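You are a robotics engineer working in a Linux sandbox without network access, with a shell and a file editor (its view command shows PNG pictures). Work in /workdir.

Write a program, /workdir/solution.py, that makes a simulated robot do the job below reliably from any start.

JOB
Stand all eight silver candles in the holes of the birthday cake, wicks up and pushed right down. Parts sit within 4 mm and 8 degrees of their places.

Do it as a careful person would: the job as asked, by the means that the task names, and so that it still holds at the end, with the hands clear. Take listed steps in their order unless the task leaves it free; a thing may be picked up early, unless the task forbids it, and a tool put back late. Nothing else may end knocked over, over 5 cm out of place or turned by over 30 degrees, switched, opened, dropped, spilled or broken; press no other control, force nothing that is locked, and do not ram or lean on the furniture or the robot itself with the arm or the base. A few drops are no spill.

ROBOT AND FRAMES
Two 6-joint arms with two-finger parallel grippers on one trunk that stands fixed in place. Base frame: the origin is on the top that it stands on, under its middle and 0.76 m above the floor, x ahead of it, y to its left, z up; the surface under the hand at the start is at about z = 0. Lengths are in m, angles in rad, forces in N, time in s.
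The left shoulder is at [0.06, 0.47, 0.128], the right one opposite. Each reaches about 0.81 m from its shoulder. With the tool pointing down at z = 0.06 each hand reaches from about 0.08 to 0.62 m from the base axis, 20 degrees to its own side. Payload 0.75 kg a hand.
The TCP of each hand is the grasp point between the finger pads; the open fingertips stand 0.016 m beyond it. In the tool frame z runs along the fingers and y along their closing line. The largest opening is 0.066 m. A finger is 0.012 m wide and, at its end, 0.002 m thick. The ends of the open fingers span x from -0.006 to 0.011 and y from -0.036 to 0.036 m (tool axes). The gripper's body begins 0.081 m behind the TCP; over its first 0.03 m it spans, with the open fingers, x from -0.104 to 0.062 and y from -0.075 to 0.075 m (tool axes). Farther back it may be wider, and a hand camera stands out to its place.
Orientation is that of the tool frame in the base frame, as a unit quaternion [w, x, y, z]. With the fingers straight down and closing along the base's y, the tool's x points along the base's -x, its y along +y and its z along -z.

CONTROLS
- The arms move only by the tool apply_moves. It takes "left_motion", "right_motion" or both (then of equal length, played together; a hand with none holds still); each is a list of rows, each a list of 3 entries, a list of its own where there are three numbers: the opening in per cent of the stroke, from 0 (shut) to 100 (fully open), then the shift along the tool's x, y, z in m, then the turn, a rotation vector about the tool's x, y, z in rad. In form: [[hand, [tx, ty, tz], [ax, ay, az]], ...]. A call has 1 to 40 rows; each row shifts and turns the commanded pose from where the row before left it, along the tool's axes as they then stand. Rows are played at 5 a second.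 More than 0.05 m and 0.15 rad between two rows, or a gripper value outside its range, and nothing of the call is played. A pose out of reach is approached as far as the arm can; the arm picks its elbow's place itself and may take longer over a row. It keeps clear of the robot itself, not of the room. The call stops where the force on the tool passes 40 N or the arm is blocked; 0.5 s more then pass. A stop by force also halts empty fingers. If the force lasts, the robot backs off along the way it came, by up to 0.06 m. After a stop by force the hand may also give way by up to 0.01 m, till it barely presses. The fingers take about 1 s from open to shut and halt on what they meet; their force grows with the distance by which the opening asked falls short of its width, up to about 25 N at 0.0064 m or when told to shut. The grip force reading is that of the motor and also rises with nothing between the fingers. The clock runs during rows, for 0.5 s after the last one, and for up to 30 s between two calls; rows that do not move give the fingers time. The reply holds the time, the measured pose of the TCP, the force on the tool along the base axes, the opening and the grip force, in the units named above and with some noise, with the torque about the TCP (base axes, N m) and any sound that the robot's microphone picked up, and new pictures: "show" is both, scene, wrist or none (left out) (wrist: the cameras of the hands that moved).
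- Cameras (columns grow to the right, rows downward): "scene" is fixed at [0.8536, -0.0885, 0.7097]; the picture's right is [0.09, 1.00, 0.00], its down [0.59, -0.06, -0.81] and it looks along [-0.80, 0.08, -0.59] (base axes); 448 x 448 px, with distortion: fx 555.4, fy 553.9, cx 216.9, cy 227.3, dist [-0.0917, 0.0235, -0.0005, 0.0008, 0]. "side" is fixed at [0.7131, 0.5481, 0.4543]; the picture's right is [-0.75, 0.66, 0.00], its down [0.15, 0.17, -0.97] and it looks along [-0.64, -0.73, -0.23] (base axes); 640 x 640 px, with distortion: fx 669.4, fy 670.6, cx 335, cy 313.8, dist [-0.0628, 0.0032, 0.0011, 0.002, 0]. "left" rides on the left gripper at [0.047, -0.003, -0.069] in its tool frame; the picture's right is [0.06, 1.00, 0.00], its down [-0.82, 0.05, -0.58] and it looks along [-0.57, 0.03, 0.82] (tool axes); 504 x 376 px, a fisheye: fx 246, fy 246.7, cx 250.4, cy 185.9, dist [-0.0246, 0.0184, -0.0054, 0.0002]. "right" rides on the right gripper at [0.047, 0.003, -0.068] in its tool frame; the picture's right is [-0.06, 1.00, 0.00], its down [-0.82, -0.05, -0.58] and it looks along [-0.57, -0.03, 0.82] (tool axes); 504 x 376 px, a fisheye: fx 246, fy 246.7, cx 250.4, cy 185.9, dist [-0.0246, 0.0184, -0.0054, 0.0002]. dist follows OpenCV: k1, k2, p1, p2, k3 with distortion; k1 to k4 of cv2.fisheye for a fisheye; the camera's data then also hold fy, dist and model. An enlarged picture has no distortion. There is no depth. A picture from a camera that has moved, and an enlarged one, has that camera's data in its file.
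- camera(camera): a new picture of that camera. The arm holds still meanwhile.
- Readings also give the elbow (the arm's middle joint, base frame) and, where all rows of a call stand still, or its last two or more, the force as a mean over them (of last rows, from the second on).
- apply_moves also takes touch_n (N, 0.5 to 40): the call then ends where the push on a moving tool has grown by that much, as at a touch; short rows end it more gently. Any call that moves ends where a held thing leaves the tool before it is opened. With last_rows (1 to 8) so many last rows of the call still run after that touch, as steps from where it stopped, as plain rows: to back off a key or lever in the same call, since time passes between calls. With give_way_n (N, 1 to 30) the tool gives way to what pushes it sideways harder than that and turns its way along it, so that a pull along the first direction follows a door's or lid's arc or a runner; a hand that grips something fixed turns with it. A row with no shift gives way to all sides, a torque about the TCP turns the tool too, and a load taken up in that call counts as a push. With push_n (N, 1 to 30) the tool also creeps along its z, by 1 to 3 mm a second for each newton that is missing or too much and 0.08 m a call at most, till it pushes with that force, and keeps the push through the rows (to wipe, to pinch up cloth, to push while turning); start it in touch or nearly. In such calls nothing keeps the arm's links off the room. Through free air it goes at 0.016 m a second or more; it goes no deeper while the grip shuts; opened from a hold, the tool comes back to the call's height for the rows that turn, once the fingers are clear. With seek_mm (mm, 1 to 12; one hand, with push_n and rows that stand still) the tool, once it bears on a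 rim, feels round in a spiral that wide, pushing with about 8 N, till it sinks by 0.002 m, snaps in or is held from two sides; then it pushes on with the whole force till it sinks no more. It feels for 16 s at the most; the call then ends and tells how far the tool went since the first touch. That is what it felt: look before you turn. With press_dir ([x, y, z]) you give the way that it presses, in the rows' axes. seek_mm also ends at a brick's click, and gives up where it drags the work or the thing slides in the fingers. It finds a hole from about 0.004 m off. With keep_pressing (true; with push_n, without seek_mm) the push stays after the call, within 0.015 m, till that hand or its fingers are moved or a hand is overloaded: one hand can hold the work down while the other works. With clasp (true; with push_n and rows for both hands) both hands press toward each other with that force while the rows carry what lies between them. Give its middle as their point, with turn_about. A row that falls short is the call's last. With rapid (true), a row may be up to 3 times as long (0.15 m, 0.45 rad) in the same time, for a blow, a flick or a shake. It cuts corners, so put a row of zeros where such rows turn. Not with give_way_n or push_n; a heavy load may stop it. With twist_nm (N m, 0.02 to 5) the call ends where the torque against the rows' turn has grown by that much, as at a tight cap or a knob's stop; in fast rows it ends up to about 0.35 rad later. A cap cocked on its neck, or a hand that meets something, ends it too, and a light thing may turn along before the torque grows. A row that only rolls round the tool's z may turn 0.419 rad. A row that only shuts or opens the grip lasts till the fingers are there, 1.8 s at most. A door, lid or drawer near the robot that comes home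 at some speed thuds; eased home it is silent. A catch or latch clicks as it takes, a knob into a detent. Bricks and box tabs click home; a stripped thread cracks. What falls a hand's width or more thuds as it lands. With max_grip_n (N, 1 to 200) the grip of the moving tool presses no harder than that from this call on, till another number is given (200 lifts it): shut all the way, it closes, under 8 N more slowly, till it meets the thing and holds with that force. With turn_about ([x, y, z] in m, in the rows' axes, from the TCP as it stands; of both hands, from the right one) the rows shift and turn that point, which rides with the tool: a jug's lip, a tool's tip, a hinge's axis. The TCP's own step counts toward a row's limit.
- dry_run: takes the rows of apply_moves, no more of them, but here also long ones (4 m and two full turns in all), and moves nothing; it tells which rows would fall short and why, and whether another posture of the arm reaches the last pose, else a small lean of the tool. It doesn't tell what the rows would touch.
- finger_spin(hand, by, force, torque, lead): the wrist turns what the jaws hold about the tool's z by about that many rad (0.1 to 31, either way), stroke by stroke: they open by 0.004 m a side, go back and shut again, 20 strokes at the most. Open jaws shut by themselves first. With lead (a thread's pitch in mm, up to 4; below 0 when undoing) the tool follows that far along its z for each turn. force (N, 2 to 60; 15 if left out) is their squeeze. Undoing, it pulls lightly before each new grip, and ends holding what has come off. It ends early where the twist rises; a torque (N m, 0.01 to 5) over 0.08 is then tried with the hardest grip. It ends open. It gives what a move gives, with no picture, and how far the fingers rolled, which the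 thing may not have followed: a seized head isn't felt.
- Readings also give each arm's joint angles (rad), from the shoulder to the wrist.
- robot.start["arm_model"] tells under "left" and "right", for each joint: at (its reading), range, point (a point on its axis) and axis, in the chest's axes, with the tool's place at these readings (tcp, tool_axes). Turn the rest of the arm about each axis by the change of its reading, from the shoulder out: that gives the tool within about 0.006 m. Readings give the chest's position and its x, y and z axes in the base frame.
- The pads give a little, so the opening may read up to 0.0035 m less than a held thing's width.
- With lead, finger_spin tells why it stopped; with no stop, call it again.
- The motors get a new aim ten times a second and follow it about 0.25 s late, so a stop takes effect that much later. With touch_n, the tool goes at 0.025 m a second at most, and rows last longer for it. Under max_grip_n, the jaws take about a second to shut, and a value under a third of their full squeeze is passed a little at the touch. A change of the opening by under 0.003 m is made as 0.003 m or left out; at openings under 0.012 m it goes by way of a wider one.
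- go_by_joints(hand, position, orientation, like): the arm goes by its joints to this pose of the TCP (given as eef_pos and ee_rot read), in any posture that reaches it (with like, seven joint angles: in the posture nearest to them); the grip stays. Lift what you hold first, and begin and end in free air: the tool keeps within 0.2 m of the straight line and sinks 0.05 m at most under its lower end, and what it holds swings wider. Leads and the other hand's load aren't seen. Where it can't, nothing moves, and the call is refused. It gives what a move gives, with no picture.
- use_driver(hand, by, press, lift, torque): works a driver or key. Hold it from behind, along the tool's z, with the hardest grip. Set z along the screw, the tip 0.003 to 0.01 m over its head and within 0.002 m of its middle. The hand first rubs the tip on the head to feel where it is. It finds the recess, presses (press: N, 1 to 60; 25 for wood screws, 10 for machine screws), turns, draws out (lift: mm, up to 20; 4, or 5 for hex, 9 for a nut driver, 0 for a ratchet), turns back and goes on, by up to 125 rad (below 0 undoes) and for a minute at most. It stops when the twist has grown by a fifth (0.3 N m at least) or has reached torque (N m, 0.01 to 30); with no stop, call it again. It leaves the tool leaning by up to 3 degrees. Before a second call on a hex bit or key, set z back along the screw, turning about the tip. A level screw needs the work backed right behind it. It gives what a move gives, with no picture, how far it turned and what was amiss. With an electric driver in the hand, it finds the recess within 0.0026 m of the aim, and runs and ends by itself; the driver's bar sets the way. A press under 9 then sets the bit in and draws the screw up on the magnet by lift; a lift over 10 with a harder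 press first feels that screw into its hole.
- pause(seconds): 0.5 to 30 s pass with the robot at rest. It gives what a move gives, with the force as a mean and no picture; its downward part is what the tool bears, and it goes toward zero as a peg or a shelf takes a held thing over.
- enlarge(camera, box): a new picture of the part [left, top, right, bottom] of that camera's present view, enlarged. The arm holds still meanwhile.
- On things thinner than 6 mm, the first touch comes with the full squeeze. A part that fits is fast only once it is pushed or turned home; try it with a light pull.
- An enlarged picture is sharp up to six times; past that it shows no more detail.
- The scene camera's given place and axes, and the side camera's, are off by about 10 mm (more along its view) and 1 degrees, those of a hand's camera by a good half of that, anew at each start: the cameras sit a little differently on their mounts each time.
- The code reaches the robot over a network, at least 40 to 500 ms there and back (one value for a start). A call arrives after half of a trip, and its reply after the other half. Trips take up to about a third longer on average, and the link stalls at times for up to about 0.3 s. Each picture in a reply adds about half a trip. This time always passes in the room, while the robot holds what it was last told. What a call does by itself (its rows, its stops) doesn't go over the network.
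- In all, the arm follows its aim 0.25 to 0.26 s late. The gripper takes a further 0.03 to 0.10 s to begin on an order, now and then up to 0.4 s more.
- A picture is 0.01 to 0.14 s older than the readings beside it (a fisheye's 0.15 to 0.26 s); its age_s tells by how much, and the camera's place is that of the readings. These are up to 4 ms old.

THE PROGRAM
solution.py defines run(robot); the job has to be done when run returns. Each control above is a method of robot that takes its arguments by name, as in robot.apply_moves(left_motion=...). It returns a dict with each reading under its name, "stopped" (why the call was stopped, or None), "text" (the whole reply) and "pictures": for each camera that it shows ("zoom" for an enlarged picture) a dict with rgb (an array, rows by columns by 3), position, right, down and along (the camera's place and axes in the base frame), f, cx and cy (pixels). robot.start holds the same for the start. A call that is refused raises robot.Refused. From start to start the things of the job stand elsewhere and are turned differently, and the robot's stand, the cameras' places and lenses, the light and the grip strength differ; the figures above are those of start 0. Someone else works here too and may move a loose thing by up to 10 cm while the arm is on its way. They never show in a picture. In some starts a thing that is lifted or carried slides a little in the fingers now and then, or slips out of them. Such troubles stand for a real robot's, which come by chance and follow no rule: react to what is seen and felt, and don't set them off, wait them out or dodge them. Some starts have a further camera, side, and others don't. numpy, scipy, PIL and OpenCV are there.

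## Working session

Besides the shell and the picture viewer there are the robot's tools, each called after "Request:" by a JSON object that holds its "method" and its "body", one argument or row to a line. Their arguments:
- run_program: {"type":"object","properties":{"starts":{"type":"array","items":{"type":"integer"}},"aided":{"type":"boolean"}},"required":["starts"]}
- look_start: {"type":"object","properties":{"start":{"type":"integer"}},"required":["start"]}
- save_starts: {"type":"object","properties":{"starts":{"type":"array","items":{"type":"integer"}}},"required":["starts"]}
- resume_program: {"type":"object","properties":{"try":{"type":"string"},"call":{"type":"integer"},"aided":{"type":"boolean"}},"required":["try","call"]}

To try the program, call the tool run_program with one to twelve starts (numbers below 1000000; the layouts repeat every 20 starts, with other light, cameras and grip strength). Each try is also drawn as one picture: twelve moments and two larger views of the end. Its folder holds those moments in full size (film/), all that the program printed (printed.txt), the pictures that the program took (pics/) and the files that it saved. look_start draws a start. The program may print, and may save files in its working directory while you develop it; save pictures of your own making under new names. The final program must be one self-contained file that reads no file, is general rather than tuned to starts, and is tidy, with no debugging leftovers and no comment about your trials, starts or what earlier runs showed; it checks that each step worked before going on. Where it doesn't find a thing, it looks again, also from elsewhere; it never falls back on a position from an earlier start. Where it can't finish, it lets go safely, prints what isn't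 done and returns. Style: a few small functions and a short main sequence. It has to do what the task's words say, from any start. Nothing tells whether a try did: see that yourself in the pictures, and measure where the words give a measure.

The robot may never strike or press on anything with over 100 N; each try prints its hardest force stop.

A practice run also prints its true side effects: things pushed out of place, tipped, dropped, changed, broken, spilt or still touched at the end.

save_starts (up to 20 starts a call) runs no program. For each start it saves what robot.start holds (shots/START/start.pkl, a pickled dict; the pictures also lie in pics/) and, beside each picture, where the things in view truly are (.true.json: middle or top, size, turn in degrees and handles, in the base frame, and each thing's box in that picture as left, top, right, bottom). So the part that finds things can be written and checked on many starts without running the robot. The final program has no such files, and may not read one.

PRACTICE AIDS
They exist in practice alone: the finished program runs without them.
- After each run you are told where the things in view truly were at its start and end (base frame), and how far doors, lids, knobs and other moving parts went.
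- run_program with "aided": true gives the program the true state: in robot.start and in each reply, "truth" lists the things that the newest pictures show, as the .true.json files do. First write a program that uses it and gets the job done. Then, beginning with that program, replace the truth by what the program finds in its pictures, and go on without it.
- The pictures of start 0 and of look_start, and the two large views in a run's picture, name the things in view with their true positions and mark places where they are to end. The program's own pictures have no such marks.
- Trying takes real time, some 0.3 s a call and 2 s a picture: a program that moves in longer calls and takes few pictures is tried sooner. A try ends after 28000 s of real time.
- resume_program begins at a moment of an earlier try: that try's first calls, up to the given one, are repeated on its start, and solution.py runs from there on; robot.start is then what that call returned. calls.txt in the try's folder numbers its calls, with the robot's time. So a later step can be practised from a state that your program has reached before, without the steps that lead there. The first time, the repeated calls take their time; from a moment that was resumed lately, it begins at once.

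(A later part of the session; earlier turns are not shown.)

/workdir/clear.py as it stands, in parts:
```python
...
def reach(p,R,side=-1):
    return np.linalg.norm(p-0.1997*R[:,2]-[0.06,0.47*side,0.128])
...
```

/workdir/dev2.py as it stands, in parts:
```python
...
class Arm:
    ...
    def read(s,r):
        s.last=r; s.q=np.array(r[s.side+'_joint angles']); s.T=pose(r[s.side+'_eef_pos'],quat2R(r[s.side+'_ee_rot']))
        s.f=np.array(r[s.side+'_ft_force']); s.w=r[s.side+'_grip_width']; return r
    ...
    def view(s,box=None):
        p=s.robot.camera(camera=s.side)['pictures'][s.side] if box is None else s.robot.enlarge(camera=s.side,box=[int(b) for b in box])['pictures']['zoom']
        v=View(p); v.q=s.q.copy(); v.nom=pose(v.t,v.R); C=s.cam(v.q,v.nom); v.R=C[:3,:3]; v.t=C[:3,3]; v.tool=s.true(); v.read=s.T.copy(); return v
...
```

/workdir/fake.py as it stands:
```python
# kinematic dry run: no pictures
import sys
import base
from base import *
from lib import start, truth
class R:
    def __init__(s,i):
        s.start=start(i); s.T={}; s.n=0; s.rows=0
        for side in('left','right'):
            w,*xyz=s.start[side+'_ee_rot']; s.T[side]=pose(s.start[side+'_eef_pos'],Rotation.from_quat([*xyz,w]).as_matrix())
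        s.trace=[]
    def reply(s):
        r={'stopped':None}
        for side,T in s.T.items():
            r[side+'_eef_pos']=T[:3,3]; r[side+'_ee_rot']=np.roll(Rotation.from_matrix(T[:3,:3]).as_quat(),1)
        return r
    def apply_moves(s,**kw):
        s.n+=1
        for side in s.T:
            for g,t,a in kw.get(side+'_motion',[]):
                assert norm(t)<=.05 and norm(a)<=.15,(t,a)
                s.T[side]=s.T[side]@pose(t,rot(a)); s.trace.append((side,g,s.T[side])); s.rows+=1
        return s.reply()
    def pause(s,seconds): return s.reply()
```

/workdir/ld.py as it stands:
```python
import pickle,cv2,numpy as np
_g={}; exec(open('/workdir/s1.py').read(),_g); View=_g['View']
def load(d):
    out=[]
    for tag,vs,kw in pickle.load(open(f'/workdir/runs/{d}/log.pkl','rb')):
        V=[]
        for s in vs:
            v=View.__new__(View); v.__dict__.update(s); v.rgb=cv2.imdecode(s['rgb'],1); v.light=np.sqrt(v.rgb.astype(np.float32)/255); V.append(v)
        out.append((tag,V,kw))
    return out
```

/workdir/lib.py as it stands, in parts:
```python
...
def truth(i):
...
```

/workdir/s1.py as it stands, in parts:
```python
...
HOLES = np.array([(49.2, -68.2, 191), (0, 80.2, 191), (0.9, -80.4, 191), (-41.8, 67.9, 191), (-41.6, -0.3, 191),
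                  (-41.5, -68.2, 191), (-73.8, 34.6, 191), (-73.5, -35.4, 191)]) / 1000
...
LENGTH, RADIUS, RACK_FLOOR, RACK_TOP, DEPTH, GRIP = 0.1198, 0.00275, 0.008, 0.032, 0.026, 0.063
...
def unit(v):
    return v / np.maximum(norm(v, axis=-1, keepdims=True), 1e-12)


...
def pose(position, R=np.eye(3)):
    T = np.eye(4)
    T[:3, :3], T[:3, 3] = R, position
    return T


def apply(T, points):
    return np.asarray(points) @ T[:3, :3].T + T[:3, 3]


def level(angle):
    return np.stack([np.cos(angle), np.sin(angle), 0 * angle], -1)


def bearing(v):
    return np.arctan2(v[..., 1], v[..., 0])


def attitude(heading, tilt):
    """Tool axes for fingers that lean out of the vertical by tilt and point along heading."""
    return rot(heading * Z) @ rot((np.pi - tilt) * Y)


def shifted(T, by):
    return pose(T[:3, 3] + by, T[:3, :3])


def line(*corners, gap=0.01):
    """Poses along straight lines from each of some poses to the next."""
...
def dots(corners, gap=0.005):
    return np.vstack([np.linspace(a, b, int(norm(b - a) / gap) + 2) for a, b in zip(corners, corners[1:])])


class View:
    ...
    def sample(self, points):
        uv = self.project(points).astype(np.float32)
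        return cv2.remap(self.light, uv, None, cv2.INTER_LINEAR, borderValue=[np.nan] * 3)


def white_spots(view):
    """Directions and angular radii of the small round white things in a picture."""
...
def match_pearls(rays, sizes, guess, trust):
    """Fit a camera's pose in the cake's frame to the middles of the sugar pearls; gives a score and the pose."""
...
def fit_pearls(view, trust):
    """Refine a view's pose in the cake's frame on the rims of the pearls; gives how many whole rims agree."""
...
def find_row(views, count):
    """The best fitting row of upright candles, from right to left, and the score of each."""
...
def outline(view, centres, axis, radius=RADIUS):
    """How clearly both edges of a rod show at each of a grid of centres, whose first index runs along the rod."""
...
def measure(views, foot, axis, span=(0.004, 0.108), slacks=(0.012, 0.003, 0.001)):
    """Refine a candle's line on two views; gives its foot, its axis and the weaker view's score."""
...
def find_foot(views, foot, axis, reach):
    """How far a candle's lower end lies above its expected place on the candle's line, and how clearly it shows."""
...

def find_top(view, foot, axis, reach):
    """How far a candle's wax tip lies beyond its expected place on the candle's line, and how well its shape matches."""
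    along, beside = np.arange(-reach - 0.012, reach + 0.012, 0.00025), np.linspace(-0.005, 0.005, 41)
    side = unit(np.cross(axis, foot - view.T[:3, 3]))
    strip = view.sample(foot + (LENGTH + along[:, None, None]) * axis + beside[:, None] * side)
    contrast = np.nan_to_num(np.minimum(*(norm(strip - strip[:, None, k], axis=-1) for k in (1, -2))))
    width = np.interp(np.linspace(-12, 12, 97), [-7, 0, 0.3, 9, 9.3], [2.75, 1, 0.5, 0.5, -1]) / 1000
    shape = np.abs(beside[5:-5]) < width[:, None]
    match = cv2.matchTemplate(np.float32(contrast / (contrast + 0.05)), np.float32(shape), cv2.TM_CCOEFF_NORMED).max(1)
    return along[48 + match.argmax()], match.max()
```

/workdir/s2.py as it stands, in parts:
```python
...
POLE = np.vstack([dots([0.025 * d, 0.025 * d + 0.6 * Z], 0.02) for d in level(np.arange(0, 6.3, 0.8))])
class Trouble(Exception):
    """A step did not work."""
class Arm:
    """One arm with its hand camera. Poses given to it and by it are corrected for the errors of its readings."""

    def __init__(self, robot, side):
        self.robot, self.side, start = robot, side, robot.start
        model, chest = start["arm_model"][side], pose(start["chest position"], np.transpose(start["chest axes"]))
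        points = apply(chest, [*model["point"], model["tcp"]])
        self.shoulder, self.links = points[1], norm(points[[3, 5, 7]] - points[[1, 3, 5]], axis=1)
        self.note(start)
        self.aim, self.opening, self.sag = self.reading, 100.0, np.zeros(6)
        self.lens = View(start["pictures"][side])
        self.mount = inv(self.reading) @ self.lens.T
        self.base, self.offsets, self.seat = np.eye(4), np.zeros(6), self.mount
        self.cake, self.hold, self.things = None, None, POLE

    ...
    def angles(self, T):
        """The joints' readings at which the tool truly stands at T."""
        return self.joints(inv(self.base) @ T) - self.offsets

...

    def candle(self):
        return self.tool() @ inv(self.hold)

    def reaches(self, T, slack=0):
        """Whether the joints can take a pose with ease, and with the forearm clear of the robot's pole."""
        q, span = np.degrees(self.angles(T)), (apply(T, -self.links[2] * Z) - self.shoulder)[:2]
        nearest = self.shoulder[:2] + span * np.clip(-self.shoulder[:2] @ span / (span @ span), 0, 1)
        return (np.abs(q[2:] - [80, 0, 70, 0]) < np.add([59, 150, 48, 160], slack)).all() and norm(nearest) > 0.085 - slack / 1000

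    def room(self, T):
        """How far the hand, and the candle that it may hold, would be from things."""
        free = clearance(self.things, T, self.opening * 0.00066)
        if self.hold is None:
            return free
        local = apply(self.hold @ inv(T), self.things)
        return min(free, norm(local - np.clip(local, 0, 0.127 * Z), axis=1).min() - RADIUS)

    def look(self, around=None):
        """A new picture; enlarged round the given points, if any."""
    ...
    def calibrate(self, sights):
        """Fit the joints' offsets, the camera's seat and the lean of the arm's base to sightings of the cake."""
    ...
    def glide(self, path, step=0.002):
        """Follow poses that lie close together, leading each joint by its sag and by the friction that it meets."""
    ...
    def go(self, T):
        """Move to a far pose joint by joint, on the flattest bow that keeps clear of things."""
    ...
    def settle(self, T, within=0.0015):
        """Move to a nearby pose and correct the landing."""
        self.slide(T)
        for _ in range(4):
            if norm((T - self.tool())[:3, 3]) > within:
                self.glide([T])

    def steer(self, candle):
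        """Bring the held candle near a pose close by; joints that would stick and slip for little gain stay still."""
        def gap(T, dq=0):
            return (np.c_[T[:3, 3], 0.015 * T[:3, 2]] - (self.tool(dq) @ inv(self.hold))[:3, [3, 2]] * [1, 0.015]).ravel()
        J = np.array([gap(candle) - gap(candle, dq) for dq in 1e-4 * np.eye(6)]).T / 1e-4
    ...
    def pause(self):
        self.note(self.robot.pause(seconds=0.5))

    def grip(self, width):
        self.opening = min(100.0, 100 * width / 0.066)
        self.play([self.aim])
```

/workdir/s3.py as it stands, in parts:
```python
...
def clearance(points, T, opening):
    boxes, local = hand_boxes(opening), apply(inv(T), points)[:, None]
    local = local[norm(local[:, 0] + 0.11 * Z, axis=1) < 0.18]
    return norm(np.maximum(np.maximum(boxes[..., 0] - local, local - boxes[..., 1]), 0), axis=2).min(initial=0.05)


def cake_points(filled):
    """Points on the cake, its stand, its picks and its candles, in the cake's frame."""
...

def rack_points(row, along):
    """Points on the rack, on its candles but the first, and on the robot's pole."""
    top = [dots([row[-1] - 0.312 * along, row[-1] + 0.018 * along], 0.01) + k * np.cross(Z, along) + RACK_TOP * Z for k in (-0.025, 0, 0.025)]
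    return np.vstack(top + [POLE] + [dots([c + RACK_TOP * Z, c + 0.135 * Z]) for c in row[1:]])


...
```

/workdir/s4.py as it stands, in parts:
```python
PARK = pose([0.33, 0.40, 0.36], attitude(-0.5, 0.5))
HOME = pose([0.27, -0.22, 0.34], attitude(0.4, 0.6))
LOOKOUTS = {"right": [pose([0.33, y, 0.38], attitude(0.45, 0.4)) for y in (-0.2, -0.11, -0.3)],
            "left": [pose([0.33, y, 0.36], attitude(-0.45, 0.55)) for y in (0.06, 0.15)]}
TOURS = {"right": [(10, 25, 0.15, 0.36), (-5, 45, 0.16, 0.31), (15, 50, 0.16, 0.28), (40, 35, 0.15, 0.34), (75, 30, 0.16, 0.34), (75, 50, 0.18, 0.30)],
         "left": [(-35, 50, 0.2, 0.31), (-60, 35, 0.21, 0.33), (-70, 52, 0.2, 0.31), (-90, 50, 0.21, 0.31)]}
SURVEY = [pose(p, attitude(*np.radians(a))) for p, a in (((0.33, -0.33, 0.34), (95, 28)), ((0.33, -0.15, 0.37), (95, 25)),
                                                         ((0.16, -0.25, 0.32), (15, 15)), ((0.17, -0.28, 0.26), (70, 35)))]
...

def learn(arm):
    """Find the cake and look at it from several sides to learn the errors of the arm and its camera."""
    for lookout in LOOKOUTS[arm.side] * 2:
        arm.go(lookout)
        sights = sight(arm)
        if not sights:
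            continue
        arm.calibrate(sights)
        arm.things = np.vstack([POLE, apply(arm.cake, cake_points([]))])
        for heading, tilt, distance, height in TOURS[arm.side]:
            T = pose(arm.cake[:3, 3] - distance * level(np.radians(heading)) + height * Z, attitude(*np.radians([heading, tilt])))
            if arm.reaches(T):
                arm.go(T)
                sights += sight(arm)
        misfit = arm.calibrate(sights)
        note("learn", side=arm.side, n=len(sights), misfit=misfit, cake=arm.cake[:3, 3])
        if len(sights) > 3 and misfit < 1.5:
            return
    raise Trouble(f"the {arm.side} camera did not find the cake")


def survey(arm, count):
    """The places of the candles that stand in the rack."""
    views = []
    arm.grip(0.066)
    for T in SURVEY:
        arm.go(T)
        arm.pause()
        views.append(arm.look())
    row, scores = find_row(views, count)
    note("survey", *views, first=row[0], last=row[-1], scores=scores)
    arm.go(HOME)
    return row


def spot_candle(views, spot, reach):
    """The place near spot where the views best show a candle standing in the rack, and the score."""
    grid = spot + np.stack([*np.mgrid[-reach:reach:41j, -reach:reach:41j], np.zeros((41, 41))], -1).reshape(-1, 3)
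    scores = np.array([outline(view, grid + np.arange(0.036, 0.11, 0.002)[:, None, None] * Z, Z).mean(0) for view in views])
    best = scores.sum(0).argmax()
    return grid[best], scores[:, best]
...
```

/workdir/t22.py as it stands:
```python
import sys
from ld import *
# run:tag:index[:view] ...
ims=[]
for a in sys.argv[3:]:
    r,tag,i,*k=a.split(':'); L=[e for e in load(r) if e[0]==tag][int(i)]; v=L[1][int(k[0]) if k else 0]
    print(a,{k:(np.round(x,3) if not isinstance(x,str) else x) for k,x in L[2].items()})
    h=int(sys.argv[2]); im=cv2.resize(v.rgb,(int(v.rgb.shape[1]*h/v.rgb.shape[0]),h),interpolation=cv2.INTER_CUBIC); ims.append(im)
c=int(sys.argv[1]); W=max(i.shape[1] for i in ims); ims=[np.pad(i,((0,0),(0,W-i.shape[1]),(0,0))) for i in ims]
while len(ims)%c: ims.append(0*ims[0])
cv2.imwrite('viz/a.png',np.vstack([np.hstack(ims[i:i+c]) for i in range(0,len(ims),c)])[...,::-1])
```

View /workdir/viz/a.png

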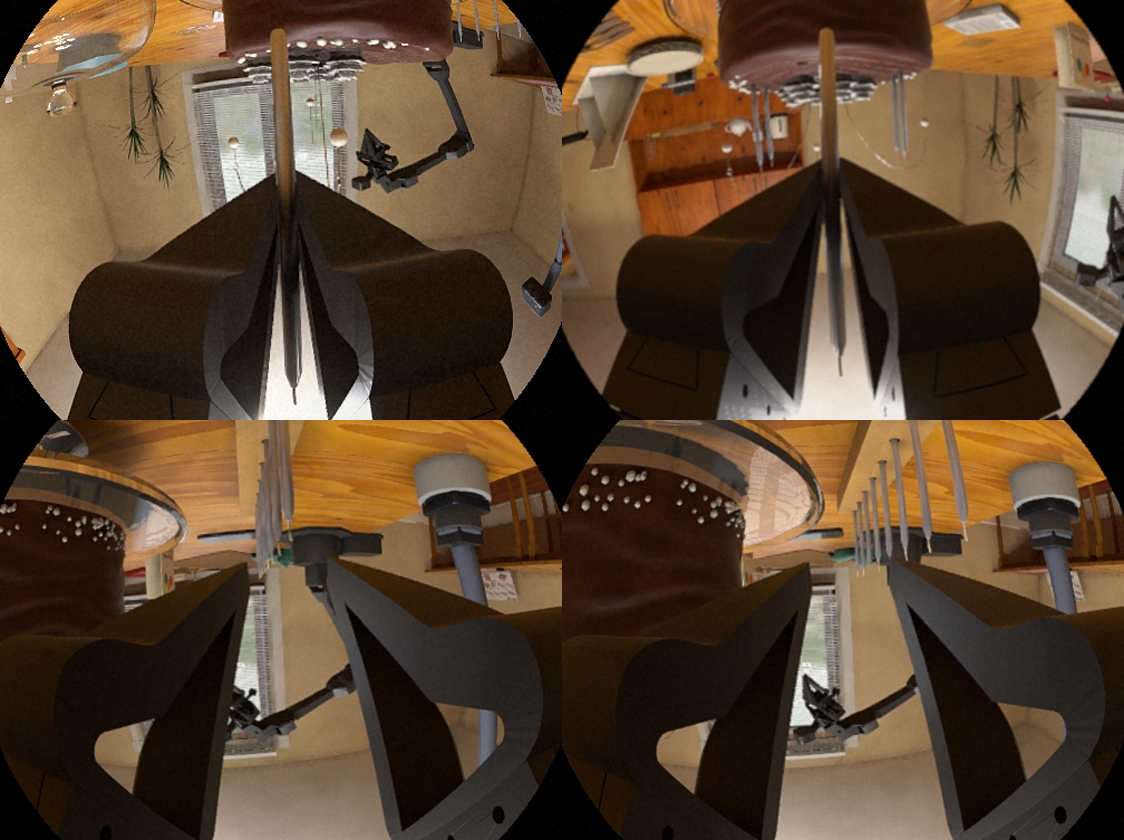

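```bash
cd /workdir && python t22.py 3 280 032_start27:glance:0 032_start27:track:1 032_start21:glance:0 | cut -c1-200; python - <<'EOF'
import pickle,numpy as np
np.set_printoptions(precision=4,suppress=True)
for s in (27,21):
  for t,v,kw in pickle.load(open(f'/workdir/runs/032_start{s}/log.pkl','rb')):
    if t in('grasp','glance','measure','before'): print(t,{k:x for k,x in kw.items() if k not in('hole','scores')})
    if t=='dip': break
EOF
```

```text
032_start27:glance:0 {'scores': array([0.755], dtype=float32), 'slide': np.float64(13.25), 'match': np.float32(0.873), 'foot': array([ 0.527, -0.263,  0.204]), 'axis': array([ 0.007, -0.307,  0.952])}
032_start27:track:1 {'side': 'right', 'score': np.float64(8.936), 'moved': array([-0.   ,  0.   , -0.001]), 'turned': array([-0.006, -0.002,  0.001])}
032_start21:glance:0 {'scores': array([0.697], dtype=float32), 'slide': np.float64(-1.75), 'match': np.float32(0.87), 'foot': array([ 0.527, -0.271,  0.206]), 'axis': array([ 0.039, -0.306,  0.951])}
before {'gap': array([-0.0027,  0.0018,  0.    ]), 'at': array([ 0.1868, -0.1887,  0.    ])}
grasp {'gap': array([ 0.0007, -0.0005, -0.0002])}
glance {'slide': np.float64(13.250000000000039), 'match': np.float32(0.8728856), 'foot': array([ 0.5266, -0.2628,  0.2038]), 'axis': array([ 0.0065, -0.307 ,  0.9517])}
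measure {'match': np.float32(0.89653623), 'rest': np.float64(-1.099999999999976), 'gap': array([-0.0022,  0.0063, -0.011 ]), 'axis': array([ 0.1596, -0.3928,  0.9056]), 'foot': array([-0.0018,  0.0106,  0.0033])}
measure {'match': np.float32(0.8895657), 'rest': 0.0, 'gap': array([-0.0003,  0.0004, -0.0004]), 'axis': array([ 0.1233, -0.2656,  0.9562]), 'foot': array([-0.0011,  0.0012, -0.0053])}
before {'gap': array([-0.0015,  0.0006,  0.    ]), 'at': array([ 0.2435, -0.1809,  0.    ])}
grasp {'gap': array([ 0.0004,  0.0008, -0.0001])}
glance {'slide': np.float64(-1.7499999999999738), 'match': np.float32(0.8699105), 'foot': array([ 0.527 , -0.2709,  0.2056]), 'axis': array([ 0.0395, -0.3058,  0.9513])}
measure {'match': np.float32(0.8466519), 'rest': np.float64(1.1000000000000298), 'gap': array([ 0.0017, -0.0033, -0.    ]), 'axis': array([ 0.1293, -0.2244,  0.9659]), 'foot': array([ 0.0027, -0.0013,  0.0146])}
measure {'match': np.float32(0.8709778), 'rest': 0.0, 'gap': array([-0.0013,  0.0013, -0.    ]), 'axis': array([ 0.0821, -0.1243,  0.9888]), 'foot': array([-0.001 ,  0.001 , -0.0059])}
```

View /workdir/viz/a.png

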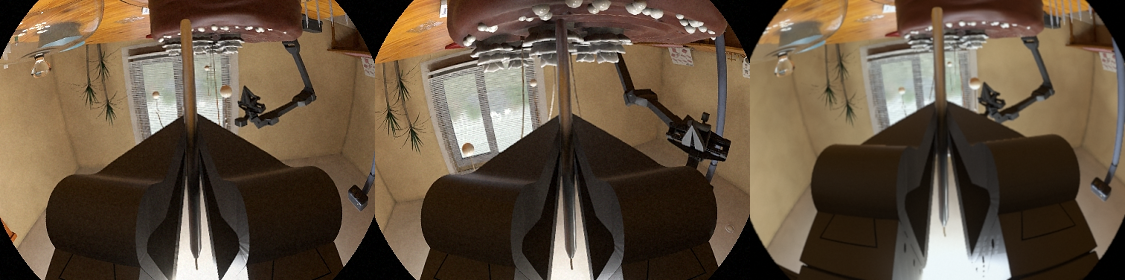

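```bash
cd /workdir && cat > t23.py <<'EOF'
import glob,sys
from ld import *
exec(open('s1.py').read())
np.set_printoptions(precision=2,suppress=True,linewidth=200)
R=[]
for d in sorted(glob.glob('runs/032*'))[:6]:
    k=0; o=[]
    for tag,V,kw in load(d[5:]):
        if tag=='standing':
            v=V[0]; h=HOLES[k]; k+=1
            a=find_top(v,h-DEPTH*Z,Z,0.02)
            foot,axis,sc=measure([v],h-DEPTH*Z,Z,(DEPTH+0.012,0.1),(0.002,0.001)); b=find_top(v,foot,axis,0.02)
            e=measure([v],h-DEPTH*Z+0.012*np.cross(Z,unit((h-v.T[:3,3])*[1,1,0])),Z,(DEPTH+0.012,0.1),(0.002,0.001))[2][0]
            o.append('%.1f/%.2f %.1f/%.2f s%.2f e%.2f'%(a[0]*1e3,a[1],b[0]*1e3,b[1],sc[0],e))
    print(d[-2:],' | '.join(o))
EOF
python t23.py; python t22.py 3 300 032_start29:track:16 029_start20:standing:4 032_start22:track:1 | cut -c1-100
```

```text
21 -1.7/0.86 -1.7/0.87 s0.42 e0.28 | -1.2/0.78 1.0/0.76 s0.50 e0.25 | -1.7/0.80 -1.7/0.81 s0.51 e0.26 | -10.5/0.60 0.0/0.77 s0.47 e0.27 | -0.5/0.52 -3.0/0.84 s0.49 e0.29 | -1.7/0.79 -1.7/0.78 s0.49 e0.32 | -1.5/0.80 -1.0/0.81 s0.50 e0.26 | -2.5/0.71 -2.2/0.69 s0.46 e0.27
22 -3.7/0.84 -4.0/0.84 s0.46 e0.33 | -2.2/0.82 -2.2/0.80 s0.55 e0.24 | -2.5/0.86 -2.5/0.86 s0.53 e0.27 | -0.7/0.81 -0.7/0.82 s0.55 e0.30 | -1.7/0.84 -1.7/0.85 s0.55 e0.29 | -2.5/0.79 -2.5/0.79 s0.53 e0.32 | -2.2/0.82 -2.5/0.83 s0.49 e0.30 | -2.7/0.77 -2.5/0.79 s0.52 e0.29
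23 -2.0/0.86 -1.5/0.87 s0.52 e0.30 | -2.0/0.79 -1.7/0.83 s0.52 e0.21 | -1.7/0.87 -1.7/0.87 s0.56 e0.26 | -1.0/0.86 -0.7/0.84 s0.52 e0.29 | -2.0/0.86 -2.0/0.85 s0.51 e0.27 | -1.5/0.80 -1.7/0.80 s0.52 e0.34 | -1.7/0.84 -1.7/0.85 s0.48 e0.27 | -2.5/0.80 -2.5/0.81 s0.50 e0.27
26 -1.7/0.69 -0.2/0.81 s0.46 e0.28 | -2.0/0.82 -2.2/0.82 s0.51 e0.29 | -2.2/0.84 -2.2/0.84 s0.45 e0.24 | -1.7/0.84 -1.0/0.82 s0.51 e0.35 | -2.5/0.88 -2.5/0.87 s0.50 e0.31 | -2.7/0.82 -2.7/0.82 s0.47 e0.34 | -2.2/0.86 -2.2/0.87 s0.48 e0.28 | -2.7/0.80 -2.5/0.78 s0.46 e0.29
27 -2.7/0.80 -3.0/0.82 s0.57 e0.34 | -1.7/0.88 -1.7/0.87 s0.53 e0.27 | -2.7/0.87 -2.7/0.87 s0.51 e0.29 | -1.7/0.81 -1.7/0.81 s0.57 e0.32 | -1.0/0.85 -1.5/0.85 s0.57 e0.34 | -2.5/0.84 -2.5/0.83 s0.53 e0.31 | -2.0/0.85 -1.7/0.83 s0.54 e0.35 | -2.2/0.81 -2.7/0.81 s0.54 e0.32
29 -2.0/0.85 -2.2/0.85 s0.57 e0.37 | -1.7/0.81 -1.7/0.81 s0.55 e0.26 | -2.0/0.83 -1.7/0.84 s0.51 e0.23 | -0.7/0.79 -1.2/0.78 s0.59 e0.35 | -2.0/0.83 -2.0/0.82 s0.55 e0.28 | -2.5/0.79 -2.2/0.80 s0.52 e0.37 | -1.7/0.86 -1.5/0.86 s0.53 e0.30 | -2.2/0.77 -2.5/0.76 s0.50 e0.26
032_start29:track:16 {'side': 'right', 'score': np.float64(8.206), 'moved': array([ 0.001, -0.   ,  
029_start20:standing:4 {'high': np.float64(-0.75), 'match': np.float32(0.571), 'scores': array([0.53
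032_start22:track:1 {'side': 'right', 'score': np.float64(3.52), 'moved': array([ 0.001,  0.   , -0.
```

View /workdir/viz/a.png

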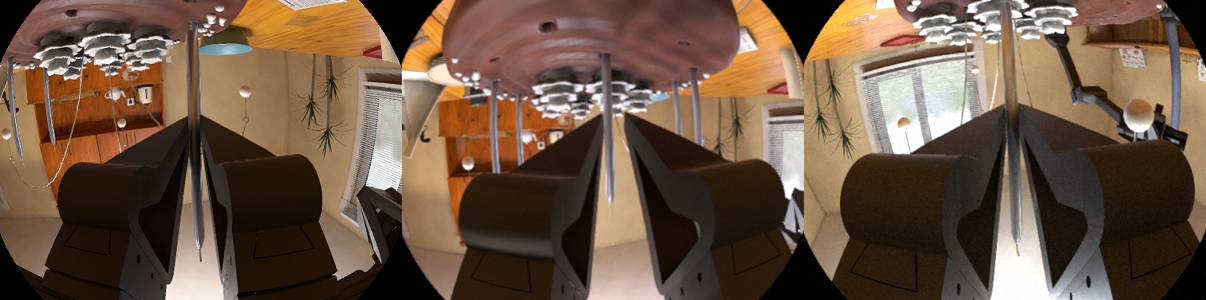

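```bash
cd /workdir && python - <<'EOF'
s=open('s1.py').read()
a=s.index('def find_top(')
s=s[:a]+'''def find_top(view, foot, axis, reach):
    """How far a candle's wax tip lies beyond its expected place on the candle's line, and how well its shape matches."""
    along, beside = np.arange(-reach - 0.012, reach + 0.012, 0.00025), np.linspace(-0.005, 0.005, 41)
    width = np.interp(np.linspace(-12, 12, 97), [-7, 0, 0.3, 9, 9.3], [2.75, 1, 0.5, 0.5, -1]) / 1000
    side, shape, match = unit(np.cross(axis, foot - view.T[:3, 3])), np.float32(np.abs(beside[5:-5]) < width[:, None]), 0
    for shift in (-0.0015, 0, 0.0015):
        strip = view.sample(foot + (LENGTH + along[:, None, None]) * axis + (shift + beside[:, None]) * side)
        contrast = np.nan_to_num(np.minimum(*(norm(strip - strip[:, None, k], axis=-1) for k in (1, -2))))
        match = np.maximum(match, cv2.matchTemplate(contrast / (contrast + 0.05), shape, cv2.TM_CCOEFF_NORMED).max(1))
    return along[48 + match.argmax()], match.max()


'''
open('s1.py','w').write(s)
EOF
cat > t23.py <<'EOF'
import glob,sys
from ld import *
exec(open('s1.py').read())
np.set_printoptions(precision=2,suppress=True,linewidth=200)
R=[];G=[]
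for d in sorted(glob.glob('runs/032*'))+glob.glob('runs/029*'):
    k=0
    for tag,V,kw in load(d[5:]):
        if tag=='standing':
            v=V[0]; h=HOLES[k]; k+=1
            R.append(find_top(v,h-DEPTH*Z,Z,0.02)+find_top(v,h-(DEPTH-.05)*Z,Z,0.02))
        if tag=='glance': G.append(find_top(V[0],kw['foot'],kw['axis'],0.025)+(kw['scores'][0],))
R=np.array(R)*[1e3,1,1e3,1]; G=np.array(G)*[1e3,1,1]
for A in (R,G): print(np.percentile(A,[0,3,10,50,90,97,100],axis=0).T)
EOF
python t23.py
```

```text
[[ -5.    -3.    -2.75  -2.    -0.97  -0.34   0.  ]
 [  0.67   0.77   0.79   0.82   0.86   0.87   0.88]
 [-19.75 -17.06 -15.3    7.88  19.75  19.75  19.75]
 [  0.32   0.39   0.42   0.49   0.54   0.57   0.59]]
[[-4.25 -4.   -3.75 -2.    2.03  2.75 13.  ]
 [ 0.87  0.87  0.88  0.9   0.91  0.92  0.92]
 [ 0.5   0.53  0.55  0.6   0.68  0.76  0.77]]
```

```bash
cd /workdir && python - <<'EOF'
s=open('s2.py').read()
s=s.replace("self.cake, self.hold, self.things = None, None, POLE","self.cake, self.hold, self.taken, self.things = None, None, None, POLE")
s=s.replace("        if self.hold is None:\n            return free","        if self.taken is None:\n            return free")
s=s.replace('''    """One arm with its hand camera. Poses given to it and by it are corrected for the errors of its readings."""''','''    """One arm with its hand camera. Poses given to it and by it are corrected for the errors of its readings.

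    cake is the cake's pose, things are points to keep clear of, hold is the tool's pose in a candle's frame (origin at
    its foot, z toward the wick), and taken is the pose that the held candle was taken from, if there is one.
    """''')
s=s.replace("(self.tool(dq) @ inv(self.hold))[:3, [3, 2]]","self.candle(dq)[:3, [3, 2]]").replace("    def candle(self):\n        return self.tool() @ inv(self.hold)","    def candle(self, dq=0):\n        return self.tool(dq) @ inv(self.hold)")
open('s2.py','w').write(s)

s=open('s3.py').read()
a=s.index('def rack_points(')
s=s[:a]+'''def mark_things(arms, filled, row):
    for arm in arms:
        arm.things = np.vstack([POLE, apply(arm.cake, cake_points(filled))] + [dots([spot, spot + 0.135 * Z]) for spot in row])


def rate(arm, poses, opening):
    """Free room round the hand at the tightest of some poses; negative if one is out of reach."""
    return min(0.016, *(clearance(arm.things, T, opening) for T in poses)) if all(map(arm.reaches, poses)) else -1


# Stages of putting a candle in: how far it leans toward the hand (degrees), and its foot from the hole's mouth (mm)
# toward the hand and upward. The low edge of the leaning foot dips in, is drawn against the rim, and the candle rises.
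HOVER = (17.5, -2, 18)
DIP = [(15, -2, 10), (13.5, -2, 5), (12.7, -2, 2), (12, -1.8, -0.4), (11, 1.8, -1.4), (9.5, 0.8, -4.5)]
SINK = [(6.5, 0.2, -8), (2.5, 0, -13), (0, 0, -18), (0, 0, -22)]
BACKED = (3, 25, -10)


class Way:
    """How a hand comes to one hole: along heading, which it has turned to by ease on its way in."""

    def __init__(self, arm, hole, heading, ease):
        self.arm, self.hole, self.heading, self.ease = arm, hole, heading, ease

    def candle(self, lean, back, up):
        foot = self.hole + (up * Z - back * level(self.heading)) / 1000
        return self.arm.cake @ pose(foot, rot(self.heading * Z) @ rot(-np.radians(lean) * Y))

    def tool(self, *stage):
        return self.candle(*stage) @ self.arm.hold

    def outside(self):
        """The pose on the ring round the cake from which the hand comes in."""
        hover, d = inv(self.arm.cake) @ self.tool(*HOVER), level(self.heading - self.ease)
        at = hover[:3, 3] * [1, 1, 0]
        far = at @ d + np.sqrt((at @ d) ** 2 + RING ** 2 - at @ at)
        return self.arm.cake @ pose(hover[:3, 3] - far * d, rot(-self.ease * Z) @ hover[:3, :3])

    def room(self):
        arm, seated = self.arm, self.tool(*SINK[-1])
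        carrying = line(self.tool(*HOVER), self.outside(), gap=0.02) + [self.tool(*stage) for stage in [HOVER] + DIP[1::2] + SINK[::2]]
        room = min(rate(arm, carrying, 0.004), rate(arm, [seated] + line(seated, self.tool(*BACKED), self.outside(), gap=0.02), 0.01))
        swept = np.vstack([apply(T @ inv(arm.hold), dots([0 * Z, 0.127 * Z])) for T in carrying])
        return min(room, cKDTree(arm.things[arm.things[:, 2] > 0.197]).query(swept)[0].min() - 2 * RADIUS)


def plan_place(arm, hole):
    """The roomiest way to a hole, and its room."""
    ways = [Way(arm, hole, heading, ease) for heading in np.radians(np.arange(-20, 131, 3)) for ease in (0, 0.4)]
    way = max(ways, key=lambda way: way.room() - 0.002 * (abs(way.heading - 0.3) + way.ease))
    note("way", room=way.room() * 1000, angles=np.degrees([way.heading, way.ease]))
    return way, way.room()


def plan_pick(arm, spot, way):
    """Poses from which the hand looks at a candle in the rack, twice, then stands before it and takes it."""
    def option(heading):
        grasp = pose(spot + RACK_FLOOR * Z, rot(heading * Z)) @ arm.hold
        before = shifted(grasp, -0.04 * level(heading))
        above = pose(before[:3, 3] + 0.1 * Z, attitude(heading, 0.8))
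        aside = max((shifted(above, k * above[:3, 1]) for k in (-0.05, 0.05)), key=lambda T: rate(arm, [T], 0.025))
        room = min(rate(arm, [aside, above, before, grasp], 0.025), rate(arm, [shifted(grasp, up * Z) for up in (0.06, 0.14)], 0.004))
        q = arm.angles(grasp)
        return room - 0.0005 * np.abs(q - arm.angles(way.outside())).sum() + 0.003 * min(q[4], 0.7), room, [aside, above, before, grasp]
    _, room, poses = max(map(option, np.radians(np.arange(-20, 141, 5))), key=lambda option: option[0])
    note("plan", room=room * 1000, heading=np.degrees(bearing(poses[-1][:3, 2])))
    if room <= 0:
        raise Trouble("a candle is out of reach")
    return poses


def plan_watch(arm, way, filled):
    """Poses, best first, from which the other hand's camera sees a candle over a hole from the side and apart from the rest."""
    options = []
    for angle in np.radians(np.arange(180, 59, -3)):
        eye = 0.285 * level(angle) + 0.32 * Z
        sight = bearing(way.hole - eye)
        apart = np.abs(bearing(np.reshape(filled, (-1, 3)) - eye) - sight).min(initial=0.06)
        for turn in (0, 0.25, 0.5):
            T = pose(np.zeros(3), attitude(sight - turn, 1.0))
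            T = arm.cake @ shifted(T, eye - apply(T, arm.seat[:3, 3]))
            if arm.reaches(T):
                options.append((turn - abs(np.sin(sight - way.heading)) - 15 * apart, T))
                break
    if not options:
        raise Trouble("the left camera cannot get to see a hole")
    return [T for _, T in sorted(options, key=lambda option: option[0])]


'''
open('s3.py','w').write(s)

s=open('s4.py').read()
a=s.index('def learn(')
s=s[:a]+'''def learn(arm):
    """Find the cake and look at it from several sides to learn the errors of the arm and its camera."""
    for lookout in LOOKOUTS[arm.side] * 2:
        arm.go(lookout)
        sights = sight(arm)
        if not sights:
            continue
        arm.calibrate(sights)
        mark_things([arm], HOLES, [])
        for heading, tilt, distance, height in TOURS[arm.side]:
            T = pose(arm.cake[:3, 3] - distance * level(np.radians(heading)) + height * Z, attitude(*np.radians([heading, tilt])))
            if arm.reaches(T):
                arm.go(T)
                sights += sight(arm)
        misfit = arm.calibrate(sights)
        note("learn", side=arm.side, n=len(sights), misfit=misfit, cake=arm.cake[:3, 3])
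        if len(sights) > 2 and misfit < 0.9:
            return arm.go(REST[arm.side])
    raise Trouble(f"the {arm.side} camera did not find the cake")


def survey(hand, count):
    """The places of the candles that stand in the rack, from right to left."""
    views = []
    hand.grip(0.066)
    for T in SURVEY:
        if hand.room(T) > 0.02:
            hand.go(T)
            hand.pause()
            views.append(hand.look())
    hand.go(REST["right"])
    row, scores = find_row(views, count)
    note("survey", *views, first=row[0], last=row[-1], scores=scores)
    return list(row[scores > 0.7])


def spot_candle(views, spot, reach):
    """The place near spot where the views show a candle standing in the rack."""
    grid = spot + np.stack([*np.mgrid[-reach:reach:41j, -reach:reach:41j], np.zeros((41, 41))], -1).reshape(-1, 3)
    scores = np.array([outline(view, grid + np.arange(0.04, 0.11, 0.002)[:, None, None] * Z, Z).mean(0) for view in views])
    best = scores.sum(0).argmax()
    note("above", *views, gap=grid[best] - spot, scores=scores[:, best], at=grid[best])
    if scores[:, best].min() < 0.3:
        raise Trouble("a candle is not where it stood")
    return grid[best]


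def fetch(hand, hole, spot):
    """Take a candle from the rack, with the fingers leaning as they will have to over its hole."""
    for tilt in np.radians([55, 62]):
        hand.hold = pose(GRIP * Z, attitude(0, tilt))
        way, room = plan_place(hand, hole)
        if room > 0.008:
            break
    if room <= 0:
        raise Trouble("a hole is out of reach")
    aside, above, before, grasp = plan_pick(hand, spot, way)
    hand.grip(0.025)
    hand.go(shifted(aside, 0.04 * Z))
    views = []
    for T in (aside, above):
        hand.go(T)
        views.append(hand.look())
    found = spot_candle(views, spot, 0.012)
    hand.settle(shifted(before, found - spot), 0.002)
    found = spot_candle([views[0], hand.look()], found, 0.006)
    hand.settle(shifted(grasp, found - spot))
    note("grasp", gap=(hand.tool() - grasp)[:3, 3] - found + spot)
    hand.grip(0)
    hand.pause()
    hand.taken = pose(found + RACK_FLOOR * Z, rot(bearing(grasp[:3, 2]) * Z))
    hand.hold = inv(hand.taken) @ hand.tool()
    hand.slide(shifted(hand.tool(), 0.03 * Z))
    hand.glide(line(hand.tool(), shifted(grasp, found - spot + 0.14 * Z)), 0.03)
    glance(hand)


def put_back(hand):
    """Stand the held candle where it was taken from."""
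    home, back = hand.taken @ hand.hold, -0.04 * hand.taken[:3, 0]
    hand.go(shifted(home, 0.14 * Z))
    hand.settle(shifted(home, 0.03 * Z), 0.0008)
    hand.slide(shifted(home, 0.006 * Z))
    hand.grip(0.025)
    hand.taken = None
    hand.slide(shifted(home, back), shifted(home, back + 0.14 * Z))


def glance(hand):
    """Make sure on the hand's own camera that it holds a candle, and allow for one that has slid down."""
    view, candle = hand.look(), hand.candle()
    foot, axis, scores = measure([view], candle[:3, 3], candle[:3, 2], (0.015, 0.05), (0.003, 0.001))
    slide, match = find_top(view, foot, axis, 0.025)
    note("glance", view, scores=np.array(scores), slide=slide * 1000, match=match, foot=foot, axis=axis)
    if match > 0.65 and slide < -0.005:
        hand.hold = shifted(hand.hold, -slide * Z)
    if match < 0.65 and scores[0] < 0.45:
        hand.taken = None
        raise Trouble("the hand is empty")


def track_cake(arm, zoom):
    """Correct an arm's idea of the cake's pose on a new picture of the pearls; gives the picture, posed in the cake's frame."""
    view = arm.look(apply(arm.cake, PEARLS) if zoom else None)
    camera = view.T
    view.T = match_pearls(*white_spots(view), inv(arm.cake) @ camera, 0.002)[1]
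    score = fit_pearls(view, 0.002)
    note("track", view, side=arm.side, score=score, moved=apply(camera @ inv(view.T), 0.19 * Z) - apply(arm.cake, 0.19 * Z))
    if zoom and score < 7:
        raise Trouble("the cake is not where it stood")
    if score > 3:
        arm.cake = camera @ inv(view.T)
    view.T = inv(arm.cake) @ camera
    return view


def inspect(hand, watcher, hole):
    """Measure the held candle with both cameras and correct the hold; gives the candle's pose in the cake's frame."""
    hand.pause()
    candle, views = inv(hand.cake) @ hand.candle(), []
    for arm in (watcher, hand):
        wide = track_cake(arm, arm is watcher)
        views.append(arm.look(apply(arm.cake @ candle, [-0.015 * Z, 0.055 * Z])))
        views[-1].T = inv(arm.cake) @ views[-1].T
    tool = inv(hand.cake) @ hand.tool()
    hand.pause()
    hand.cake, candle = hand.tool() @ inv(tool), tool @ inv(hand.hold)
    span = max(0.005, hole[2] + 0.004 - candle[2, 3]), hand.hold[2, 3] - 0.013
    foot, axis, scores = measure(views, candle[:3, 3], candle[:3, 2], span)
    slide, match = find_top(wide, foot, axis, 0.02)
    foot, rest = foot + slide * axis * (match > 0.65), (0, 0)
    if foot[2] > hole[2] + 0.004:
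        rest = find_foot(views, foot, axis, 0.0025 if match > 0.65 else 0.012)
        foot = foot + rest[0] * axis
    note("measure", *views, match=match, rest=rest[0] * 1e3, gap=foot - candle[:3, 3], axis=axis, scores=np.array(scores), foot=foot - hole, hole=hole)
    if min(scores) < 0.35:
        raise Trouble("the held candle does not show")
    candle = pose(foot, rot(np.cross(candle[:3, 2], axis)) @ candle[:3, :3])
    hand.hold = inv(candle) @ tool
    return candle


def lower(hand, way, stages):
    """Steer the held candle's foot down through some stages, never up again."""
    def height():
        return 1000 * (apply(inv(hand.cake), hand.candle()[:3, 3]) - way.hole)[2]
    for lean, back, up in stages:
        for k in range(3):
            hand.steer(way.candle(lean, back, min(up, height())))
            if height() < up + (1 if up < 0 else 3):
                break
        note("stage", at=rot(-way.heading * Z) @ (hand.candle() - way.candle(lean, back, up))[:3, 3], k=k)


def dip(hand, watcher, way):
    """Bring the held candle's foot a few millimetres into the hole."""
    for _ in range(3):
        inspect(hand, watcher, way.hole)
        if way.room() < 0:
            raise Trouble("the candle has turned in the fingers")
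        for stages in (DIP, DIP[-1:]):
            lower(hand, way, stages)
            candle = inspect(hand, watcher, way.hole)
            depth = way.hole[2] - candle[2, 3]
            miss = candle[:3, 3] + depth * candle[:3, 2] - way.hole
            note("dip", depth=depth * 1000, miss=miss, hole=way.hole)
            if norm(miss) > 0.0018:
                break
            if depth > 0.0022:
                return
        hand.slide(shifted(hand.tool(), 0.012 * Z), way.tool(*HOVER))
    raise Trouble("a candle would not go into its hole")


def seat(hand, way):
    """Lower the candle down its hole, let go, and see by the height of its tip that it is right down; else push it."""
    stages = SINK
    for _ in range(3):
        for stage in stages:
            hand.glide([way.tool(*stage)])
        hand.grip(0.01)
        hand.taken = None
        hand.slide(way.tool(*BACKED))
        view = track_cake(hand, False)
        high, match = find_top(view, way.hole - DEPTH * Z, Z, 0.02)
        note("standing", view, high=high * 1000, match=match)
        if match > 0.65 and high < 0.0015:
            return
        hand.slide(way.tool(*SINK[-1]))
        hand.grip(0)
        stages = [(0, 0, -27)]
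    hand.grip(0.01)
    raise Trouble("a candle is not right down")


def plant(hand, watcher, hole, filled, attempt):
    """Stand the held candle in a hole while the other hand's camera watches, from elsewhere at each attempt."""
    way, room = plan_place(hand, hole)
    if room <= 0:
        raise Trouble("a hole is out of reach")
    hand.go(way.outside())
    lookouts = plan_watch(watcher, way, filled)
    watcher.go(lookouts[3 * attempt % len(lookouts)])
    watcher.pause()
    track_cake(watcher, True)
    glance(hand)
    try:
        hand.slide(way.tool(*HOVER))
        dip(hand, watcher, way)
        seat(hand, way)
    finally:
        hand.slide(way.tool(*(BACKED if hand.taken is None else HOVER)), way.outside())
    watcher.go(REST["left"])


def draw_back(hand, watcher):
    """Bring both hands clear of everything."""
    watcher.go(REST["left"])
    hand.slide(shifted(hand.tool(), max(0, 0.21 - hand.tool()[2, 3]) * Z))
    hand.go(REST["right"])


def start_afresh(hand, watcher):
    """After trouble: draw back, find the cake again and make sure of the held candle."""
    draw_back(hand, watcher)
    before = watcher.cake
    learn(watcher)
    hand.cake = watcher.cake @ inv(before) @ hand.cake
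    if hand.taken is not None:
        glance(hand)


def fill(hand, watcher, hole, filled, row):
    """Get a candle into one hole; row lists the places of those that are left in the rack."""
    for attempt in range(5):
        try:
            if attempt:
                start_afresh(hand, watcher)
            if attempt == 3 and hand.taken is not None:
                put_back(hand)
            if hand.taken is None:
                if attempt or not row:
                    row[:] = survey(hand, len(HOLES) - len(filled))
                if not row:
                    raise Trouble("no candle is left in the rack")
                mark_things([hand, watcher], filled, row[1:])
                fetch(hand, hole, row.pop(0))
            mark_things([hand, watcher], filled, row)
            plant(hand, watcher, hole, filled, attempt)
            return filled.append(hole)
        except Trouble as trouble:
            note("trouble", what=str(trouble))
            print("Trouble:", trouble)


def run(robot):
    hand, watcher, filled, row = Arm(robot, "right"), Arm(robot, "left"), [], []
    try:
        draw_back(hand, watcher)
        for arm in (watcher, hand):
            arm.grip(0)
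            learn(arm)
        for hole in HOLES:
            note("hole", name="HGFEDCBA"[len(filled)])
            fill(hand, watcher, hole, filled, row)
        if hand.taken is not None:
            put_back(hand)
        draw_back(hand, watcher)
    except (Trouble, robot.Refused) as trouble:
        print("Stopped:", trouble)
    if len(filled) < len(HOLES):
        print(f"Not done: {len(HOLES) - len(filled)} of the {len(HOLES)} candles are not standing in the cake.")
'''
s=s.replace('''PARK = pose([0.33, 0.40, 0.36], attitude(-0.5, 0.5))
HOME = pose([0.27, -0.22, 0.34], attitude(0.4, 0.6))''','''REST = {"right": pose([0.27, -0.22, 0.34], attitude(0.4, 0.6)), "left": pose([0.33, 0.4, 0.36], attitude(-0.5, 0.5))}''')
open('s4.py','w').write(s)
EOF
cat > t19.py <<'EOF'
from fake import *
base.QUIET=True
R.Refused=KeyError
for i in map(int,sys.argv[1:]):
    r=R(i); T=[t for t in truth(i) if 'size' in t]
    y=max(t['centre'][1] for t in T if 'pearl' in t['name'])-0.0805
    row=np.array(sorted([t['centre'] for t in T if 'silver' in t['name']],key=lambda c:c[1]))*[1,1,0]
    cake=pose([0.47,y,0])
    base.sight=lambda arm: [(arm.reading,inv(cake)@arm.reading@arm.mount)]
    Arm.look=lambda s,around=None: None
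    base.find_row=lambda v,c:(row[8-c:],np.ones(c))
    base.spot_candle=lambda v,spot,reach:spot
    base.glance=lambda h:0
    base.track_cake=lambda *a:0
    base.find_top=lambda *a:(0,1)
    base.inspect=lambda hand,w,hole: pose(hole-.004*Z)
    out=[]
    def note(tag,*v,**kw):
        if tag=='hole': out.append('|'+kw['name'])
        if tag=='way' and kw['room']<15: out.append('way%.0f'%kw['room'])
        if tag=='plan': out.append('%d(%.0f)'%(round(kw['heading']),kw['room']))
        if tag=='go' and (kw['bows']>40 or kw['room']<15): out.append('GO-%s:%d/%d/%d'%(kw['side'],kw['room'],kw['enough'],kw['bows']))
    base.note=note
    base.run(r)
    print(i,r.n,r.rows,*out,flush=True)
EOF
time (python t19.py 0 1 2 3 4 5 6 7 8 9 > /tmp/a.txt & python t19.py 10 11 12 13 14 15 16 17 18 19 > /tmp/b.txt; wait); cat /tmp/a.txt /tmp/b.txt
```

```text
0 307 3488 |H way-1 way4 135(16) way3 |G 20(16) |F 25(16) |E 15(16) |D 30(16) |C 40(16) |B 50(16) |A 55(16)
1 306 3491 |H way-1 way4 115(16) way8 |G 30(16) |F 30(16) |E 30(16) |D 35(16) |C 35(16) |B 45(16) |A 55(16)
2 307 3522 GO-left:-1000/27/125 |H way-1 way4 110(16) way8 |G 25(16) |F 25(16) |E 25(16) |D 30(16) |C 35(16) |B 45(16) |A 55(16)
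3 308 3554 |H way-1 way4 100(16) way7 |G 20(16) |F 25(16) |E 20(16) |D 30(16) |C 40(16) |B 45(16) |A 50(16)
4 307 3553 |H way6 way8 110(16) way10 |G 15(16) GO-right:27/27/118 |F 20(16) |E 20(16) |D 25(16) |C 30(16) |B 35(16) |A 40(16)
5 310 3644 |H way-1 way4 125(16) way3 |G 30(14) |F 35(16) |E 35(16) |D 40(16) |C 50(16) |B 120(16) |A 130(16)
6 309 3552 |H way-1 way4 100(16) way7 |G 20(16) |F 25(16) |E 20(16) |D 30(16) |C 40(16) |B 50(16) |A 55(16)
7 306 3408 |H way-1 way4 140(16) way3 |G 20(16) |F 25(16) |E 10(16) |D 25(16) |C 30(16) |B 35(16) |A 40(16)
8 307 3483 GO-left:-1000/27/125 |H way-1 way4 135(16) way3 |G 5(16) |F 25(16) |E 20(16) |D 30(16) |C 35(16) |B 40(16) |A 45(16)
9 306 3425 |H way6 way6 140(16) way5 |G 25(16) |F 25(16) |E 5(16) |D 25(16) |C 30(16) |B 35(16) |A 40(16)
10 308 3547 |H way-1 way4 115(16) way7 |G 10(16) |F 25(16) |E 25(16) |D 35(16) |C 40(16) |B 45(16) |A 50(16)
11 307 3550 GO-left:-1000/27/125 |H way6 way6 105(16) way9 |G 15(16) |F 20(16) |E 20(16) |D 30(16) |C 35(16) |B 45(16) |A 50(16)
12 311 3653 |H way-1 way4 85(16) way6 |G 15(16) |F 30(16) |E 30(16) |D 40(16) |C 45(16) |B 50(16) |A 45(16)
13 306 3465 |H way6 way6 115(16) way11 |G 15(16) |F 20(16) |E 15(16) |D 25(16) |C 30(16) |B 40(16) |A 45(16)
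14 306 3402 |H way-1 way4 140(16) way3 |G 5(16) |F 25(16) |E 10(16) |D 30(16) |C 30(16) |B 35(16) |A 40(16)
15 306 3509 |H way6 way6 100(16) way9 |G 20(16) |F 20(16) |E 20(16) |D 25(16) |C 30(16) |B 40(16) |A 45(16)
16 311 3669 |H way-1 way4 115(16) way7 |G 15(16) |F 30(16) |E 35(16) |D 45(16) |C 50(16) |B 55(16) |A 115(16)
17 311 3603 |H way-1 way4 110(16) way7 |G 15(16) |F 30(16) |E 30(16) |D 40(16) |C 50(16) |B 55(16) |A 55(16)
18 311 3719 |H way-1 way4 110(16) way8 |G 35(16) |F 35(16) |E 40(16) |D 40(16) |C 60(16) |B 130(16) |A 135(16)
19 306 3463 |H way-1 way4 140(16) way3 |G 5(16) |F 30(16) |E 30(16) |D 35(16) |C 40(16) |B 40(16) |A 45(16)
real	2m45.821s
user	5m26.834s
sys	0m0.260s
```

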